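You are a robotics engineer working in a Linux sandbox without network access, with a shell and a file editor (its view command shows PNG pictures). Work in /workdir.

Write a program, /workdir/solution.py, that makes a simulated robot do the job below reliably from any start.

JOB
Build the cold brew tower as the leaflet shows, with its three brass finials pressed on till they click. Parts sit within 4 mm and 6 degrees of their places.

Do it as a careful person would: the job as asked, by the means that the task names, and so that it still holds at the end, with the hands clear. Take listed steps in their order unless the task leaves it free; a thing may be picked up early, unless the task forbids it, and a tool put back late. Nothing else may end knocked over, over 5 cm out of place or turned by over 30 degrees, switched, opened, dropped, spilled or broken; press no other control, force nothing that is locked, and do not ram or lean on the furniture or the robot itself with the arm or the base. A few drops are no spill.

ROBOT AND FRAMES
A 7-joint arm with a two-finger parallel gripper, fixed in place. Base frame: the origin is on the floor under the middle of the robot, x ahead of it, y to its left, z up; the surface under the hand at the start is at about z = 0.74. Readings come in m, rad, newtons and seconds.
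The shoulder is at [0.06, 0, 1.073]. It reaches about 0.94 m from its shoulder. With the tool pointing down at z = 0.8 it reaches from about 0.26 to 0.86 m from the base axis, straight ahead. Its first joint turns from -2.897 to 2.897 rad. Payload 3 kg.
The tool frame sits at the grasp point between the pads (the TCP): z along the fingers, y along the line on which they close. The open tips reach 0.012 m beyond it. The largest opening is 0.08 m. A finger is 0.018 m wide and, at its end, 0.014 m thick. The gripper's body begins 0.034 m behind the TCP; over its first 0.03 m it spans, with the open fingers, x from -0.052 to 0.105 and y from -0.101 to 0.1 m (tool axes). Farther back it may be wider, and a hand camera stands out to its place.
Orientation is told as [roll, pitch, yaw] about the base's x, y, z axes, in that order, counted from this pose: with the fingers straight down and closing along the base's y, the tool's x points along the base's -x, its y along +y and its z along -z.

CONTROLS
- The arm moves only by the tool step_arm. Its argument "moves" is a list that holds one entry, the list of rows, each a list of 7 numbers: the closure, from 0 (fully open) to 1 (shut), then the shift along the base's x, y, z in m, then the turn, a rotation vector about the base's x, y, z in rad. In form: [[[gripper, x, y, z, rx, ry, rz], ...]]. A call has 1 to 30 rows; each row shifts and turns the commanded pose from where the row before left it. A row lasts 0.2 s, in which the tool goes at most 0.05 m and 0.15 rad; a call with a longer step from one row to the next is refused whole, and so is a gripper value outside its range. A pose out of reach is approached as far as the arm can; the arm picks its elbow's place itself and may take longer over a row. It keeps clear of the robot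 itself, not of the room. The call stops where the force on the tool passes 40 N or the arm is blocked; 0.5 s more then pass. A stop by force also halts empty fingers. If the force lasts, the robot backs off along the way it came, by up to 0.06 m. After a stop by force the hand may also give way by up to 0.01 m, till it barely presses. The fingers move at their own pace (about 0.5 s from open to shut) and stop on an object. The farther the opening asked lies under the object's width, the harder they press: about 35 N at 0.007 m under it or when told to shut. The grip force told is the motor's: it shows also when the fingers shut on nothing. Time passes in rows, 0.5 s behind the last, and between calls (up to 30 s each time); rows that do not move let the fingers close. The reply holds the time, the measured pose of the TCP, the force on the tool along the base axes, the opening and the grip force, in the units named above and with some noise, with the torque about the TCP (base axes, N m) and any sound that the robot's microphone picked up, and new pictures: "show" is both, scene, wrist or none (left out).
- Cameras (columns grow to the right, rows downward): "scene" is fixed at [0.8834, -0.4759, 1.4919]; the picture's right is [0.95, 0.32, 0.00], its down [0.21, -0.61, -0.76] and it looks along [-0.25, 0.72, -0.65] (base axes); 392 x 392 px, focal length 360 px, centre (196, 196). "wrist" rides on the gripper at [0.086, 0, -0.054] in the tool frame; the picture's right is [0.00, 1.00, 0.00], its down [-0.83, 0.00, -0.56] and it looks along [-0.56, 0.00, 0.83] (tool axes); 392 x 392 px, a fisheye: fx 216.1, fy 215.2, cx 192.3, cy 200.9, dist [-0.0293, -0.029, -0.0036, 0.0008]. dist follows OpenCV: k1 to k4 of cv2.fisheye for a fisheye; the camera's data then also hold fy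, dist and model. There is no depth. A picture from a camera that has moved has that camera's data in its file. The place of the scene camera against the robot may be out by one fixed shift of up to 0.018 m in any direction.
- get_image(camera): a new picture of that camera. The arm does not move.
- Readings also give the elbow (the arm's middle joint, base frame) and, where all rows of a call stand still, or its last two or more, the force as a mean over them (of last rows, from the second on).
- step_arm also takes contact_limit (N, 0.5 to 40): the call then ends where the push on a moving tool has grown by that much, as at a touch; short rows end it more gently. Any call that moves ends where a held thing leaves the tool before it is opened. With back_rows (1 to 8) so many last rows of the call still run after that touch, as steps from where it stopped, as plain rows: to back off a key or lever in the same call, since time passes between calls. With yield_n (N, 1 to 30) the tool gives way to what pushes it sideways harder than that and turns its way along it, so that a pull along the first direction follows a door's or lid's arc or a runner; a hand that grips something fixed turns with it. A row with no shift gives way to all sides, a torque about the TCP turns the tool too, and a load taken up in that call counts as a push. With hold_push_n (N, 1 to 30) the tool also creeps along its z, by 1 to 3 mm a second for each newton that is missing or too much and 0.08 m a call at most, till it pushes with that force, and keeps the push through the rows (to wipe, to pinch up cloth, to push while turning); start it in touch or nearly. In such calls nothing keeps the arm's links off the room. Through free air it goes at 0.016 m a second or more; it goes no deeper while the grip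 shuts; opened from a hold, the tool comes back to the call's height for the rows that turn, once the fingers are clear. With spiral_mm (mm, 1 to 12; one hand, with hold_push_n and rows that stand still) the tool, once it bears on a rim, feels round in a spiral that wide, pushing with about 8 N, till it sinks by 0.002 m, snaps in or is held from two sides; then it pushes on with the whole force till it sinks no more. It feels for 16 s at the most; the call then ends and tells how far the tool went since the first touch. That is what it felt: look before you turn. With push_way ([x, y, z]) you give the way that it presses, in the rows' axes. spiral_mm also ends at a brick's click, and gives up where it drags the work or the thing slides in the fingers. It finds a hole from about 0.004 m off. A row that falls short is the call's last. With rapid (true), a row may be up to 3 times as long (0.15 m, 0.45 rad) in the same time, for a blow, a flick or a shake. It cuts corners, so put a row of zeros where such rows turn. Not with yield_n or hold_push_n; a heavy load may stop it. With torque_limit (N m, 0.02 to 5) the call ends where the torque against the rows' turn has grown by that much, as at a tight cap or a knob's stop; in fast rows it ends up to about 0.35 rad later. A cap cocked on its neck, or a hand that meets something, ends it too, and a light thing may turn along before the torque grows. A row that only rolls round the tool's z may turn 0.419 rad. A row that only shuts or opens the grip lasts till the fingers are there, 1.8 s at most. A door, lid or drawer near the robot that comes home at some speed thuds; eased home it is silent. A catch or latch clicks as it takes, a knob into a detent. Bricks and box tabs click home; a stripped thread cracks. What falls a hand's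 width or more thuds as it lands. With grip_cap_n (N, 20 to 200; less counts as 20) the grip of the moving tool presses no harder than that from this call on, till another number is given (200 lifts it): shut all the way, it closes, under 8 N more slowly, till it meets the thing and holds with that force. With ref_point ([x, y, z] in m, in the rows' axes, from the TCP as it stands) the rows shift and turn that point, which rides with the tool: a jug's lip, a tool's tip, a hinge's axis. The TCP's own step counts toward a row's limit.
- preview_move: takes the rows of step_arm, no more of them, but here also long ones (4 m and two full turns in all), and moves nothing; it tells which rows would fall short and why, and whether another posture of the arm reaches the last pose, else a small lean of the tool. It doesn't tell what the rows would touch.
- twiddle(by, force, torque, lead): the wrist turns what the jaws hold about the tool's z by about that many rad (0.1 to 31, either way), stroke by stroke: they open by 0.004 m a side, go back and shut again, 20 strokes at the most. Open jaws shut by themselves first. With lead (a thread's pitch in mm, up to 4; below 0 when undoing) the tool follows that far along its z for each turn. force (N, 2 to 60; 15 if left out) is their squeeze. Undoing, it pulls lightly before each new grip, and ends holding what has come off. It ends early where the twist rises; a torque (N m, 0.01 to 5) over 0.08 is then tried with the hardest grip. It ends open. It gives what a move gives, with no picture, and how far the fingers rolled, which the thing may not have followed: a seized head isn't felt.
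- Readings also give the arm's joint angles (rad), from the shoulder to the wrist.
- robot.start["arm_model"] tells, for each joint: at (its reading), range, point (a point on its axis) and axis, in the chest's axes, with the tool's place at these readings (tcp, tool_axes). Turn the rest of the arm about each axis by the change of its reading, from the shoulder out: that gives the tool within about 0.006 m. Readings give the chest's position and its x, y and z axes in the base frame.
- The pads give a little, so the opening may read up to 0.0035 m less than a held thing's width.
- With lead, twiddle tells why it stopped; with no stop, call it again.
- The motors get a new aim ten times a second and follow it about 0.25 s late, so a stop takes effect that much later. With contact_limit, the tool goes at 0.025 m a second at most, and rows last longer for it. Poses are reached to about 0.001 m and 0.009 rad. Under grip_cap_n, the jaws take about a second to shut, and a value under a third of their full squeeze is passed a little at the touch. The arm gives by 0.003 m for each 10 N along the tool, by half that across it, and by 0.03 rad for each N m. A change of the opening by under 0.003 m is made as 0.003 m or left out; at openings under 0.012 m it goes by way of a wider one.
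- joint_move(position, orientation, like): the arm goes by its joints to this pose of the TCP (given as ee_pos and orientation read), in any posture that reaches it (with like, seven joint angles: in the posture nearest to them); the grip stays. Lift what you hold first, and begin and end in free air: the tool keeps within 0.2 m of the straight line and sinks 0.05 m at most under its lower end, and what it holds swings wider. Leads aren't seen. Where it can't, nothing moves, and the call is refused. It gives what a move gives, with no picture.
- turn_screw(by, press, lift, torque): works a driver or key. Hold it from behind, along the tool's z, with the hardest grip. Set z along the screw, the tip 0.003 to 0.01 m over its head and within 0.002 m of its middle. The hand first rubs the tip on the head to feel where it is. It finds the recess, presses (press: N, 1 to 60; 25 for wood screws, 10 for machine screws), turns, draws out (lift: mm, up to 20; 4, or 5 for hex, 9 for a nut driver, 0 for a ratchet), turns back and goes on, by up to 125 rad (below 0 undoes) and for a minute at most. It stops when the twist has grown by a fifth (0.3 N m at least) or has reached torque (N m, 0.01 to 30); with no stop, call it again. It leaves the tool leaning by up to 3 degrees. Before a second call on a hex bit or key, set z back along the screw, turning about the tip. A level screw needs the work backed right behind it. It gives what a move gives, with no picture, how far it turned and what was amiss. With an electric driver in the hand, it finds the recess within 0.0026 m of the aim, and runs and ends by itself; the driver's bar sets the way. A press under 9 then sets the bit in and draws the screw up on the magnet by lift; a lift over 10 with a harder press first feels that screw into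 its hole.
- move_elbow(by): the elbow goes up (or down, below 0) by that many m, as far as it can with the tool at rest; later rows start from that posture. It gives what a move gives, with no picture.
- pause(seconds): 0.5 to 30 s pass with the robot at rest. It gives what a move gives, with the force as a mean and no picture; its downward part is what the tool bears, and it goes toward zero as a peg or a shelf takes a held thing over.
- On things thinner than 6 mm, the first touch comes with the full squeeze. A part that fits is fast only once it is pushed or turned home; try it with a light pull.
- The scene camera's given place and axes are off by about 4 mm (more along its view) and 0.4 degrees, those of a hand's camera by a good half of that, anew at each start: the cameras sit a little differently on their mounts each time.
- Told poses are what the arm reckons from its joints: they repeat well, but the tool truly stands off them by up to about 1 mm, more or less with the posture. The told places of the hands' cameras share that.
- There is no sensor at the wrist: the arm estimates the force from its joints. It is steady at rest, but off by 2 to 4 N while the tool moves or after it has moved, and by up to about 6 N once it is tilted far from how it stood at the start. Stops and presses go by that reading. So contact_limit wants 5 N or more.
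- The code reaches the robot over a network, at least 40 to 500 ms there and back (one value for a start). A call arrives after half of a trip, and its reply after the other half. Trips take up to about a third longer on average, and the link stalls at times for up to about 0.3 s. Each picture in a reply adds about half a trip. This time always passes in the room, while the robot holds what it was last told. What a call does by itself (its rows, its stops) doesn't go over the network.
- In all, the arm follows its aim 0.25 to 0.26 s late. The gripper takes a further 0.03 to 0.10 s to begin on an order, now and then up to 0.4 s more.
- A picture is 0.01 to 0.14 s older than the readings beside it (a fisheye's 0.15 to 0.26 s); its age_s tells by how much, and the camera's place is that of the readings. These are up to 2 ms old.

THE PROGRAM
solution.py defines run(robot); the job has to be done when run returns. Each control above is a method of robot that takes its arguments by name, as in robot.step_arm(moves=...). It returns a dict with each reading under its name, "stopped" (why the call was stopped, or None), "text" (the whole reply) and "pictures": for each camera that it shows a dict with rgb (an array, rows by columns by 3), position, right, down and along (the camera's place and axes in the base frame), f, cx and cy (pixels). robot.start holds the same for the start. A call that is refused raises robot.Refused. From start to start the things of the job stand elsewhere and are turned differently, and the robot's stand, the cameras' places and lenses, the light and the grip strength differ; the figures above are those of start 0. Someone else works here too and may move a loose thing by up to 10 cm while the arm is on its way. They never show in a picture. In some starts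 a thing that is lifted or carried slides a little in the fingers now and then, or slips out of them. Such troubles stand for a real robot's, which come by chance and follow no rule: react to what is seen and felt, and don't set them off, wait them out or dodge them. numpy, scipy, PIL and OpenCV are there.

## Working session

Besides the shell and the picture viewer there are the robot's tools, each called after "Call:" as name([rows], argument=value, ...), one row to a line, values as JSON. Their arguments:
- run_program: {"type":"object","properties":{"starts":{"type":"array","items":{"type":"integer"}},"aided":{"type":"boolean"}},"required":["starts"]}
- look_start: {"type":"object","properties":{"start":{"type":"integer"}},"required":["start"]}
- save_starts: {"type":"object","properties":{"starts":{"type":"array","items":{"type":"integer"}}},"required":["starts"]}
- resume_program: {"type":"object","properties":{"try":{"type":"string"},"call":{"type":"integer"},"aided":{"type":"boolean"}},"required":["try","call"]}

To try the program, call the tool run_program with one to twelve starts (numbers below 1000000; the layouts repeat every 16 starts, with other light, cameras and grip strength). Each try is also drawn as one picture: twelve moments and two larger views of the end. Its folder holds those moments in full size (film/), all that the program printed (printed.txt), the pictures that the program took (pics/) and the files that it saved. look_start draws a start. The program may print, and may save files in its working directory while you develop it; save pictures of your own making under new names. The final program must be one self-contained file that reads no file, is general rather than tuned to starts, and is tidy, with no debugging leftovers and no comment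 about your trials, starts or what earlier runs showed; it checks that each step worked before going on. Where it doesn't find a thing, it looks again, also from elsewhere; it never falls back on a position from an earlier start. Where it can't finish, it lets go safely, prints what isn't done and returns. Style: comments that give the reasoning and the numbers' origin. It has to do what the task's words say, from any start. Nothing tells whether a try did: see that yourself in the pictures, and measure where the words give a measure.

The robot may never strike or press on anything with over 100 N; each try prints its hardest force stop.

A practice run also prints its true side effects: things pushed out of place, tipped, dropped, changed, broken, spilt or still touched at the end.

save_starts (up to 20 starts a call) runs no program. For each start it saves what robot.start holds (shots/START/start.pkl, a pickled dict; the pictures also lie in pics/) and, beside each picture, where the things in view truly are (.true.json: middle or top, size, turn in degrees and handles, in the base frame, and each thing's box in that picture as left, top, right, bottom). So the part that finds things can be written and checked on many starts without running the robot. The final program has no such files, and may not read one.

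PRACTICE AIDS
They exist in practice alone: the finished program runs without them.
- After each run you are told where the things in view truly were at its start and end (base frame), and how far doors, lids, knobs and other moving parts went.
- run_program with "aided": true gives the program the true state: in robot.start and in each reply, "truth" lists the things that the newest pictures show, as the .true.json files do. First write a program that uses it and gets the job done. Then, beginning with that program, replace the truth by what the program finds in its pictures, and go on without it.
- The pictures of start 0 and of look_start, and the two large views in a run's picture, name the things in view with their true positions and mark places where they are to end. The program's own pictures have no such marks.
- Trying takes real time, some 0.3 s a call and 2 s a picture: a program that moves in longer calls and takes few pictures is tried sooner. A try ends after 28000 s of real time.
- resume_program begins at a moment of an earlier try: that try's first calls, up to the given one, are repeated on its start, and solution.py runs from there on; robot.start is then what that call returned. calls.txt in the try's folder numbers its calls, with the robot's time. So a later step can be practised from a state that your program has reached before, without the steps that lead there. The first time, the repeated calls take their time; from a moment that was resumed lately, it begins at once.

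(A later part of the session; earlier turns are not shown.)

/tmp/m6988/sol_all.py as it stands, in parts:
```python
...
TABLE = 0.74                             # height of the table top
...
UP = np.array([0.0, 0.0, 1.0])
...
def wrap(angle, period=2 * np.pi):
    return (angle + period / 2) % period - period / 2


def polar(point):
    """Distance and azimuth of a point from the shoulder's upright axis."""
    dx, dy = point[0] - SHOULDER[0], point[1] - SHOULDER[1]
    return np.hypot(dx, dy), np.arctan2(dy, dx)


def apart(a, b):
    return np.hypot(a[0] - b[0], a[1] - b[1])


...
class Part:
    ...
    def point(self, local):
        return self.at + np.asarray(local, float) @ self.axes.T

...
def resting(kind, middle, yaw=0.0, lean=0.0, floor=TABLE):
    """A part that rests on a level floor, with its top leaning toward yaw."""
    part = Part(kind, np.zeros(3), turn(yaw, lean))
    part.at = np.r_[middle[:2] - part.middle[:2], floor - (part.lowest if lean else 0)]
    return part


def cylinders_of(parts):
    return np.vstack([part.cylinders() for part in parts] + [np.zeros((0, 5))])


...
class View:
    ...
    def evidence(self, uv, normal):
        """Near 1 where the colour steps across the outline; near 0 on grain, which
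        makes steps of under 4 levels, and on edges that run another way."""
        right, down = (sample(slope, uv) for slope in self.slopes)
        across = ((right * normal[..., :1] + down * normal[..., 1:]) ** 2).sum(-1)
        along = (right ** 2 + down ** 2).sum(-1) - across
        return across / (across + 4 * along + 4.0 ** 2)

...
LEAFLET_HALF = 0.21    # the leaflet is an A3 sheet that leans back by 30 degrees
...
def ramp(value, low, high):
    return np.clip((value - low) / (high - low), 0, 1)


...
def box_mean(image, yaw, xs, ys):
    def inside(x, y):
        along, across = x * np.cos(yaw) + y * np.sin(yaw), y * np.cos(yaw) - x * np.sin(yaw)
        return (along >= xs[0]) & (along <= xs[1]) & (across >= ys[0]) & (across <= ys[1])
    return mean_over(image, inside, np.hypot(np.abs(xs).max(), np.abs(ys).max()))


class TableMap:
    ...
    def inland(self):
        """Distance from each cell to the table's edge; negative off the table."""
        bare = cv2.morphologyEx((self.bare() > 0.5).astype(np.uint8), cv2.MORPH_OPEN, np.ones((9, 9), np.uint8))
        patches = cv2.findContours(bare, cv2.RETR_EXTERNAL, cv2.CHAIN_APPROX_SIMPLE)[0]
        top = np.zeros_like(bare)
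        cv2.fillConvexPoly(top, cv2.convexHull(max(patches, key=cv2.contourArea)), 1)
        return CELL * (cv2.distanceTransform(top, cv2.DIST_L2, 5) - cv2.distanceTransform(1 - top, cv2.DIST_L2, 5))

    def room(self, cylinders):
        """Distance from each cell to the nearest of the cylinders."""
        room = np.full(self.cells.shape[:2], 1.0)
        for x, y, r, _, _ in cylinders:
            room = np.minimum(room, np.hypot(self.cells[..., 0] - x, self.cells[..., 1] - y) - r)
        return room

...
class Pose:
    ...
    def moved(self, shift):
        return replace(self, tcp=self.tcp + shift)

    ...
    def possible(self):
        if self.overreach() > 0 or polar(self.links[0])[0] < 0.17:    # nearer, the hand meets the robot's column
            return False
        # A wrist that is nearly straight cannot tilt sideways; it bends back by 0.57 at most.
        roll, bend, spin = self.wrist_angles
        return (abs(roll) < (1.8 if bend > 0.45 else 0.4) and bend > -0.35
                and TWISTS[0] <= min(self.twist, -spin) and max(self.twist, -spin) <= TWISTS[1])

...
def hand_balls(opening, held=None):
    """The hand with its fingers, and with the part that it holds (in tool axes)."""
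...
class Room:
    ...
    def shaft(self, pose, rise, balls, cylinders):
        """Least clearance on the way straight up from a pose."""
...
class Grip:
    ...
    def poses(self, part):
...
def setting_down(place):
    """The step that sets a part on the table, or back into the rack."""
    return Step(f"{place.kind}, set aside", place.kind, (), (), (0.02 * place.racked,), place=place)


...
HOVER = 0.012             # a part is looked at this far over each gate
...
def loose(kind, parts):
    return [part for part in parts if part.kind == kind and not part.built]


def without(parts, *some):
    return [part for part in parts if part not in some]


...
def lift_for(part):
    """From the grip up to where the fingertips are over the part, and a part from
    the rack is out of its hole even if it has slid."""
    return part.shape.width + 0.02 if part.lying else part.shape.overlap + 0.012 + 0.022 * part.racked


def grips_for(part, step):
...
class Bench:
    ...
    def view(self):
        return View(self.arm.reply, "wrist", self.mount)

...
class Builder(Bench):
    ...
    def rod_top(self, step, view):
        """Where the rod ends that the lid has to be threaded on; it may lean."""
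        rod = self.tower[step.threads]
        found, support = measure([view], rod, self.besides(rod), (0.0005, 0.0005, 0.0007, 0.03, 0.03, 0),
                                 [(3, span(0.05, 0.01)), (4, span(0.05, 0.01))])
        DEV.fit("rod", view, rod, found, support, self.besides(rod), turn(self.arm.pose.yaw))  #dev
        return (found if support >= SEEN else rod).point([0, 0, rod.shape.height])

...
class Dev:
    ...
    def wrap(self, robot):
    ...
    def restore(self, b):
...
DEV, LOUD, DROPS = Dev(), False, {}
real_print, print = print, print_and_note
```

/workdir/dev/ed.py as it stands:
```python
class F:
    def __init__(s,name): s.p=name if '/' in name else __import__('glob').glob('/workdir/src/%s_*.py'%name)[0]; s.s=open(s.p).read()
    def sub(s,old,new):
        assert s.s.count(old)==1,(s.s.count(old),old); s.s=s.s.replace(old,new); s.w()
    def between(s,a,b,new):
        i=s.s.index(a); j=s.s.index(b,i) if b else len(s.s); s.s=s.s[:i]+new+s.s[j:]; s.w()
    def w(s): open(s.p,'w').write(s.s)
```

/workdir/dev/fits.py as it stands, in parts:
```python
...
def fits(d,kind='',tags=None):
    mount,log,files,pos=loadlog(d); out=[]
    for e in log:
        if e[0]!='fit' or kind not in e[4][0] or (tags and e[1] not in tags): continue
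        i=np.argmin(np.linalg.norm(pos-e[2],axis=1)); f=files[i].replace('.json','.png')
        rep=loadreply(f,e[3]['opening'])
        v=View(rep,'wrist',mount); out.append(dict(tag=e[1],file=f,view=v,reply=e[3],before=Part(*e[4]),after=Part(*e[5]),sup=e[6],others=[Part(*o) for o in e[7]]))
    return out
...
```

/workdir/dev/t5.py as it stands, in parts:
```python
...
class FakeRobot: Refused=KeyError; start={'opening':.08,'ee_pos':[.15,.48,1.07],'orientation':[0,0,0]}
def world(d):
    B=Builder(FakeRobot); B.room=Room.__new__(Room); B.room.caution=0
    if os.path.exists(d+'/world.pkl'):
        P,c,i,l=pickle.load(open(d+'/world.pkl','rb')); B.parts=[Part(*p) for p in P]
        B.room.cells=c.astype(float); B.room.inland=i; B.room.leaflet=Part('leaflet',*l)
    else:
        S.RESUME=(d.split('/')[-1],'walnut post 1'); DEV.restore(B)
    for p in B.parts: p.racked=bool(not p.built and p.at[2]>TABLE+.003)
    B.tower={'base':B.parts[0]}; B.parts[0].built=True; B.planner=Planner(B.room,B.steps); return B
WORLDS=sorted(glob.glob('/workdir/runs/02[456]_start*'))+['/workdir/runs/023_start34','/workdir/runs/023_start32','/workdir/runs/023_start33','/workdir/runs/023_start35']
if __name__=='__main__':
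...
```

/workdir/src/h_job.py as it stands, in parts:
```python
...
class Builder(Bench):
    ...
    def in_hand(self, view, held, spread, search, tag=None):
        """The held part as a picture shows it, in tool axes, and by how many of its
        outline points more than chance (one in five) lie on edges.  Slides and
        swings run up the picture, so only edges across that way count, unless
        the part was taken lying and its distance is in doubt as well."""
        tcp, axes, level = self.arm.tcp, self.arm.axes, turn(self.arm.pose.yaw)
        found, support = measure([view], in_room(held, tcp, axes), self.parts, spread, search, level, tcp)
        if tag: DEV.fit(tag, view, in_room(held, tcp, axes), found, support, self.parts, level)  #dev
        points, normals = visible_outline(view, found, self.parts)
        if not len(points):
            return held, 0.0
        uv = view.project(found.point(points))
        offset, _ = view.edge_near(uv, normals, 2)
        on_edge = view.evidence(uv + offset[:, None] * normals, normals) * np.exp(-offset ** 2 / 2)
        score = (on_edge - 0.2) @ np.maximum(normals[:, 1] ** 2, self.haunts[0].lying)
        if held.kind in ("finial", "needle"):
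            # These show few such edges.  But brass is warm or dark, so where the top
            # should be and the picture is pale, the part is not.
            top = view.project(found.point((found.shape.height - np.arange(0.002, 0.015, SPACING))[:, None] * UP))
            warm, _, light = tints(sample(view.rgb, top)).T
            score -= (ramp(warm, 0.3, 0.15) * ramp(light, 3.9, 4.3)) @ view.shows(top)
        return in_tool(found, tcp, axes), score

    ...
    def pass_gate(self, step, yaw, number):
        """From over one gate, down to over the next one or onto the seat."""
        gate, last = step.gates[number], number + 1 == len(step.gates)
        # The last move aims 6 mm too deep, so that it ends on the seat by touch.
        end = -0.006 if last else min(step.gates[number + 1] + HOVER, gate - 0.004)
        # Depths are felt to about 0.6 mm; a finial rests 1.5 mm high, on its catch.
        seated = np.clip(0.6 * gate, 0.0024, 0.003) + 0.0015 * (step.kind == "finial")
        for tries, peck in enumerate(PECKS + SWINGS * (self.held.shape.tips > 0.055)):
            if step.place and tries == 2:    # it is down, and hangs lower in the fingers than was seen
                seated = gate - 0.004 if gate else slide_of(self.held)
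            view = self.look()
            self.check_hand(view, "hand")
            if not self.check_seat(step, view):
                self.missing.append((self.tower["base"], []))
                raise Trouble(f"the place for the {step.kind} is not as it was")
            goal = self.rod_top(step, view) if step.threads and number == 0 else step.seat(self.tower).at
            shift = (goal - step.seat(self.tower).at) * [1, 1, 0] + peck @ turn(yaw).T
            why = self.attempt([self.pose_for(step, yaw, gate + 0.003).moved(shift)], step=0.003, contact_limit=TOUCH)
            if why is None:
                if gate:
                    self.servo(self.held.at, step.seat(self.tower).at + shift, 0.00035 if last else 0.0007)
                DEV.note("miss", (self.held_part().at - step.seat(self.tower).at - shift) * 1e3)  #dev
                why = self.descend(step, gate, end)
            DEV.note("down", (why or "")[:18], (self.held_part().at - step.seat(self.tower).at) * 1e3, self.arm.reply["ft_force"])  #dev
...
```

View /tmp/f.png

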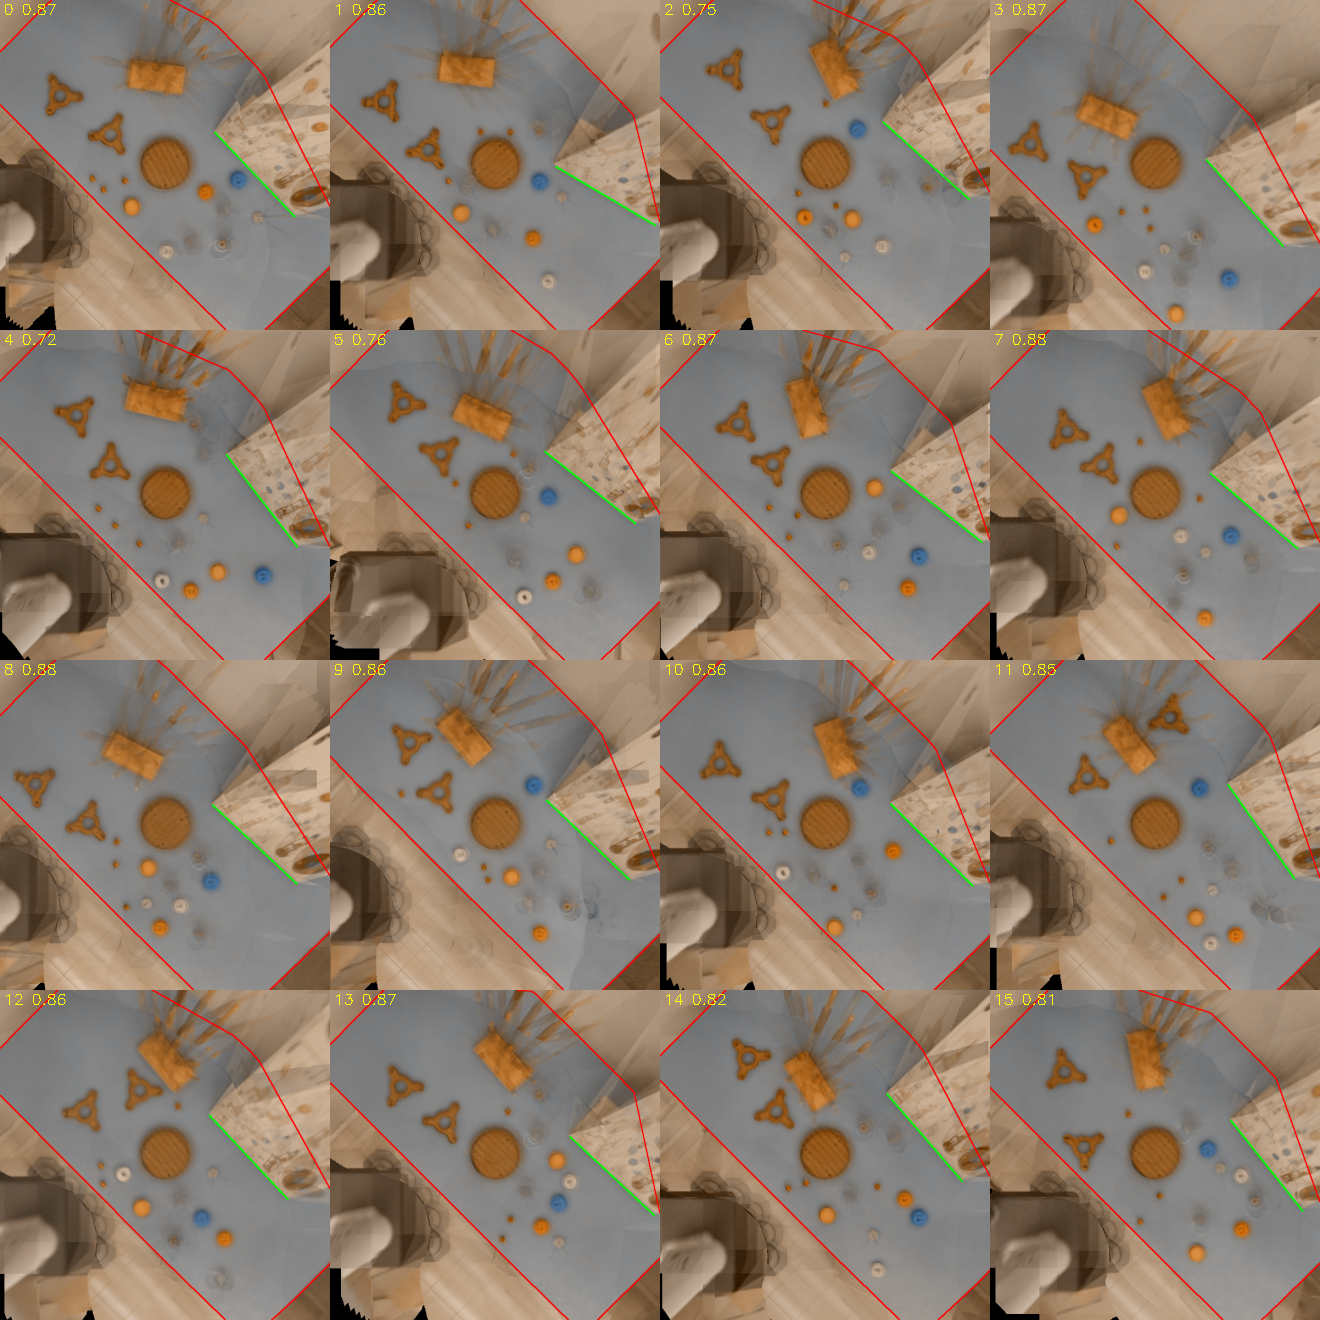

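```bash
cd /workdir/dev && python3 - <<'EOF'
from ed import F
f=F('c')
f.sub('''            paper = ramp(warm, 0.1, 0.2) * ramp(light, -0.05, 0.15)
            return (box_mean(paper, yaw, (0, 0.03), (-LEAFLET_HALF, LEAFLET_HALF))
''','''            paper = ramp(warm, 0.1, 0.2) * ramp(light, -0.05, 0.15)    # so are floor and wall, beyond the table
            return (box_mean(paper, yaw, (0, 0.03), (-LEAFLET_HALF, LEAFLET_HALF)) * (self.inland > 0.05)
''')
f.sub("    def inland(self):","    @cached_property\n    def inland(self):")
f=F('d'); f.sub("table_map.inland()","table_map.inland")
EOF
python3 fits.py /workdir/runs/031_start65 water ref,hand,touch 240 0:3; sed -n '/park water/,/=== walnut post 2/p' ../runs/031_start65/notes.txt | grep -E "down|SLID|placed|PRINT|ref|plan" | sed -n '15,30p' | cut -c1-120
```

```text
3
  285 down  [-0.201 -1.489 -6.066] [1.2, -0.4, 0.8]
  294 down  [-0.349  1.564 -6.469] [1.8, -0.3, 1.6]
  302 down  [ 1.768 -1.431 -6.067] [2.3, 0.4, 1.0]
  310 down  [-0.81  -0.153 -6.068] [1.6, -0.8, -0.6]
  319 down  [ 2.729  0.286 -5.867] [1.6, 0.4, -1.0]
PRINT walnut post 1: the water glass does not come to rest in its place
  342 down  [ 0.535 -0.437 -5.336] [1.7, -2.0, 2.6]
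  342 SLID water glass touch [-3.353 -0.203 -6.973] [137, 137, 135, 130]
  349   placed water glass   sup 0.66 d [-0.   0.1 -0. ] [-0.  1.  0.]
  349 plan water glass r 0.83 twist -0.70 pitch -0.45 lower 0.00
  364   ref    water glass   sup 0.52 d [-0.   0.2  0.3] [ 0.  1. -0.]
  384 down stopped in row 5:  [-0.377  0.524  0.171] [2.4, 0.0, 3.7]
  385 SLID water glass touch [2.769 0.323 7.559] [124, 124, 128, 128]
  391   placed water glass   sup 0.61 d [ 0.2 -0.2 -0. ] [-0.  1. -0.]
  391 plan blue lid r 0.68 twist 0.00 pitch 0.00 lower 0.00
  414   ref    blue lid      sup 0.66 d [-0.1  0.7 -0.2] [-0. -1.  0.]
```

View /tmp/f.png

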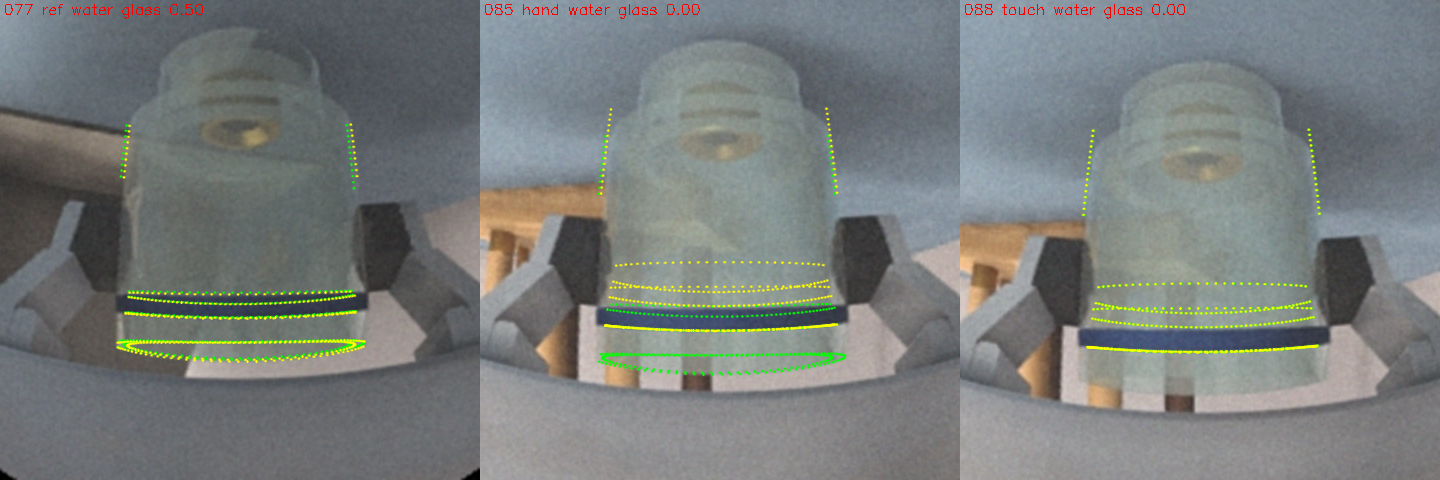

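```bash
cd /workdir/dev && python3 - <<'EOF'
from ed import F
f=F('h')
f.sub('''        on_edge = view.evidence(uv + offset[:, None] * normals, normals) * np.exp(-offset ** 2 / 2)
        score = (on_edge - 0.2) @ np.maximum(normals[:, 1] ** 2, self.haunts[0].lying)
''','''        edge = uv + offset[:, None] * normals
        on_edge = view.evidence(edge, normals) * np.exp(-offset ** 2 / 2)
        crowd = np.exp(-((edge[:, None] - edge) ** 2).sum(-1) / 2).sum(1)    # rings seen edge-on must not all claim one edge
        score = (on_edge - 0.2) / crowd @ np.maximum(normals[:, 1] ** 2, self.haunts[0].lying)
''')
f.sub('''        # The last move aims 6 mm too deep, so that it ends on the seat by touch.
        end = -0.006 if last else min(step.gates[number + 1] + HOVER, gate - 0.004)
''','')
f.sub('''            goal = self.rod_top(step, view)''','''            # The last move aims 6 mm too deep, so that it ends on the seat by touch,
            # and deeper by any slide, in case that was seen wrongly.
            end = (-0.006 - np.linalg.norm(self.last_seen.at - self.first_seen.at) if last
                   else min(step.gates[number + 1] + HOVER, gate - 0.004))
            goal = self.rod_top(step, view)''')
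f=F('/workdir/dev/t5.py')
f.sub("def world(d):","LEAF={4:(.824,.353,.66),5:(.714,.467,.90),6:(.917,.325,.91),14:(.849,.431,.71),15:(.846,.329,.67)}\ndef world(d,name='walnut post 1'):")
f.sub("S.RESUME=(d.split('/')[-1],'walnut post 1'); DEV.restore(B)","S.RESUME=(d.split('/')[-1],name); DEV.restore(B)")
f.sub("p.racked=bool(not p.built and p.at[2]>TABLE+.003)","p.racked=bool(not p.built and p.at[2]>TABLE+.003 and not p.lying)\n    if (k:=int(d.split('start')[1])%16) in LEAF: B.room.leaflet=resting('leaflet',np.array([*LEAF[k][:2],0]),LEAF[k][2])")
f.sub("B.tower={'base':B.parts[0]}; ","B.tower=B.tower or {'base':B.parts[0]}; ")
f.sub("WORLDS=sorted(glob.glob('/workdir/runs/02[456]_start*'))+['/workdir/runs/023_start34','/workdir/runs/023_start32','/workdir/runs/023_start33','/workdir/runs/023_start35']","WORLDS=[d for d in sorted(glob.glob('/workdir/runs/029_start*')) if d[-2:]!='49']+['/workdir/runs/'+x for x in ('031_start65','026_start44','026_start45','025_start62','025_start63')]")
EOF
(python3 t5.py 0 8 > /tmp/o1 2>&1 &  python3 t5.py 8 16 > /tmp/o2 2>&1; wait; cat /tmp/o1 /tmp/o2)
cat > t21.py <<'EOF'
from t5 import *
ims=[]
for n in ('64','66','68'):
    d='/workdir/runs/031_start'+n; B=world(d,'walnut post 3'); p=loose('walnut post',B.parts)[0]; rack=loose('rack',B.parts)[0]
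    print(n,'r %.2f lean %.2f'%(polar(p.middle)[0],p.lean),'yaw-az %.2f'%wrap(p.yaw-polar(p.middle)[1]),'foot',(p.at-rack.at)@rack.axes,'top',(p.point([0,0,.162])-rack.at)@rack.axes)
    for name,parts in (('all',without(B.parts,p)),('no posts',[q for q in B.parts if not q.racked and q is not p]),('nothing',B.parts[:1])):
        cyl=cylinders_of(parts); res=[]
        for g in grips_for(p,setting_down(p)):
            for pose in g.poses(p):
                if pose.possible(): res.append((round(B.room.shaft(pose.moved(.003*UP),lift_for(p),hand_balls(g.opening),cyl),4),round(g.pitch,2),float(g.lower),round(float(pose.pitch),2)))
        print('  ',name,[tuple(map(float,r)) for r in sorted(res)[::-1][:4]])
    f=[f for f in fits(d,'walnut',['locate']) if f['after'].lying and apart(f['after'].middle,p.middle)<.02] if 0 else None
EOF
python3 t21.py
```

```text
0 t 11 2 PARK filter r0.88 p-34 ->r0.72; PARK blue lid r0.83 p-18 ->r0.65
2 t 18 2 PARK finial r0.52 p0 ->r0.71; PARK water glass r0.85 p-26 ->r0.73; PARK blue lid r0.71 p0 ->r0.69; walnut post 2 r0.84 p-18 t0.3 c14; walnut post 3 r0.86 p-26 t0.0 c22
3 t 5 2 
4 t 6 3 walnut post 3 r0.83 p-18 t0.0 c22; water glass r0.81 p-18 t-0.9 c14; needle r0.85 p-18 t0.0 c56
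5 t 17 3 PARK finial r0.69 p26 ->r0.69; PARK water glass r0.69 p0 ->r0.55; blue lid r0.66 p18 t-0.7 c14
6 t 5 2 PARK coaster r0.74 p0 ->r0.63; walnut post 3 r0.85 p-18 t0.0 c15
7 t 11 2 PARK white lid r0.58 p0 ->r0.52; PARK finial r0.69 p0 ->r0.68; walnut post 2 r0.84 p-18 t0.3 c14; walnut post 3 r0.86 p-26 t0.0 c23
8 t 9 2 PARK water glass r0.74 p0 ->r0.56
9 t 11 2 PARK blue lid r0.85 p-26 ->r0.59; water glass r0.85 p-18 t0.0 c63
10 t 9 2 PARK blue lid r0.74 p0 ->r0.67; walnut post 3 r0.84 p-18 t0.0 c25
11 t 13 3 PARK filter r0.72 p0 ->r0.73; PARK carafe r0.89 p-42 ->r0.44; PARK blue lid r0.79 p0 ->r0.67; upper shelf r0.87 p18 t2.6 c4; water glass r0.73 p18 t-0.7 c17
1 t 24 3 PARK finial r0.67 p0 ->r0.73; PARK water glass r0.76 p0 ->r0.55; PARK blue lid r0.68 p0 ->r0.72
12 t 6 3 walnut post 2 r0.83 p-18 t0.5 c14; walnut post 3 r0.85 p-18 t0.0 c30
13 t 6 3 finial 3 r0.66 p18 t0.2 c15
14 t 10 2 PARK water glass r0.74 p0 ->r0.73; finial 3 r0.66 p18 t-0.2 c15
15 t 11 2 PARK blue lid r0.68 p0 ->r0.58; walnut post 3 r0.86 p-26 t-0.3 c15
64 r 1.04 lean 1.57 yaw-az 1.55 foot [-0.249 -0.176  0.01 ] top [-0.122 -0.276  0.01 ]
   all []
   no posts []
   nothing []
66 r 0.90 lean 1.75 yaw-az -0.37 foot [-0.026 -0.031  0.033] top [-0.025 -0.191  0.005]
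   all []
   no posts []
   nothing []
68 r 0.72 lean 1.84 yaw-az -2.48 foot [0.032 0.011 0.046] top [-0.027  0.155  0.003]
   all [(-0.005, 1.48, 0.08, -0.35), (-1.0, 1.05, 0.0, -0.79)]
   no posts [(-0.0006, 1.48, 0.08, -0.35), (-1.0, 1.05, 0.0, -0.79)]
   nothing [(0.045, 1.48, 0.08, -0.35), (-1.0, 1.05, 0.0, -0.79)]
```

```bash
cd /workdir; ls; ls src dev; wc -l src/*.py
```

```text
dev
pics
runs
shots
solution.py
src
start0
v
dev:
base.py
build.py
calall.py
col.py
devlog.py
dims.py
dims2.py
e1.py
ed.py
fits.py
fk.py
geo.py
ld.py
mont.py
null.py
orth.py
src_v4_backup
stats.py
t1.py
t10.py
t10s.py
t11.py
t12.py
t13.py
t14.py
t15.py
t16.py
t17.py
t18.py
t19.py
t2.py
t20.py
t21.py
t3.py
t4.py
t5.py
t6.py
t7.py
t8.py
t9.py
topview.py

src:
a_shapes.py
b_view.py
c_map.py
d_room.py
e_arm.py
f_plan.py
g_bench.py
h_job.py
   267 src/a_shapes.py
   239 src/b_view.py
   282 src/c_map.py
   317 src/d_room.py
    93 src/e_arm.py
   219 src/f_plan.py
   305 src/g_bench.py
   402 src/h_job.py
  2124 total
```

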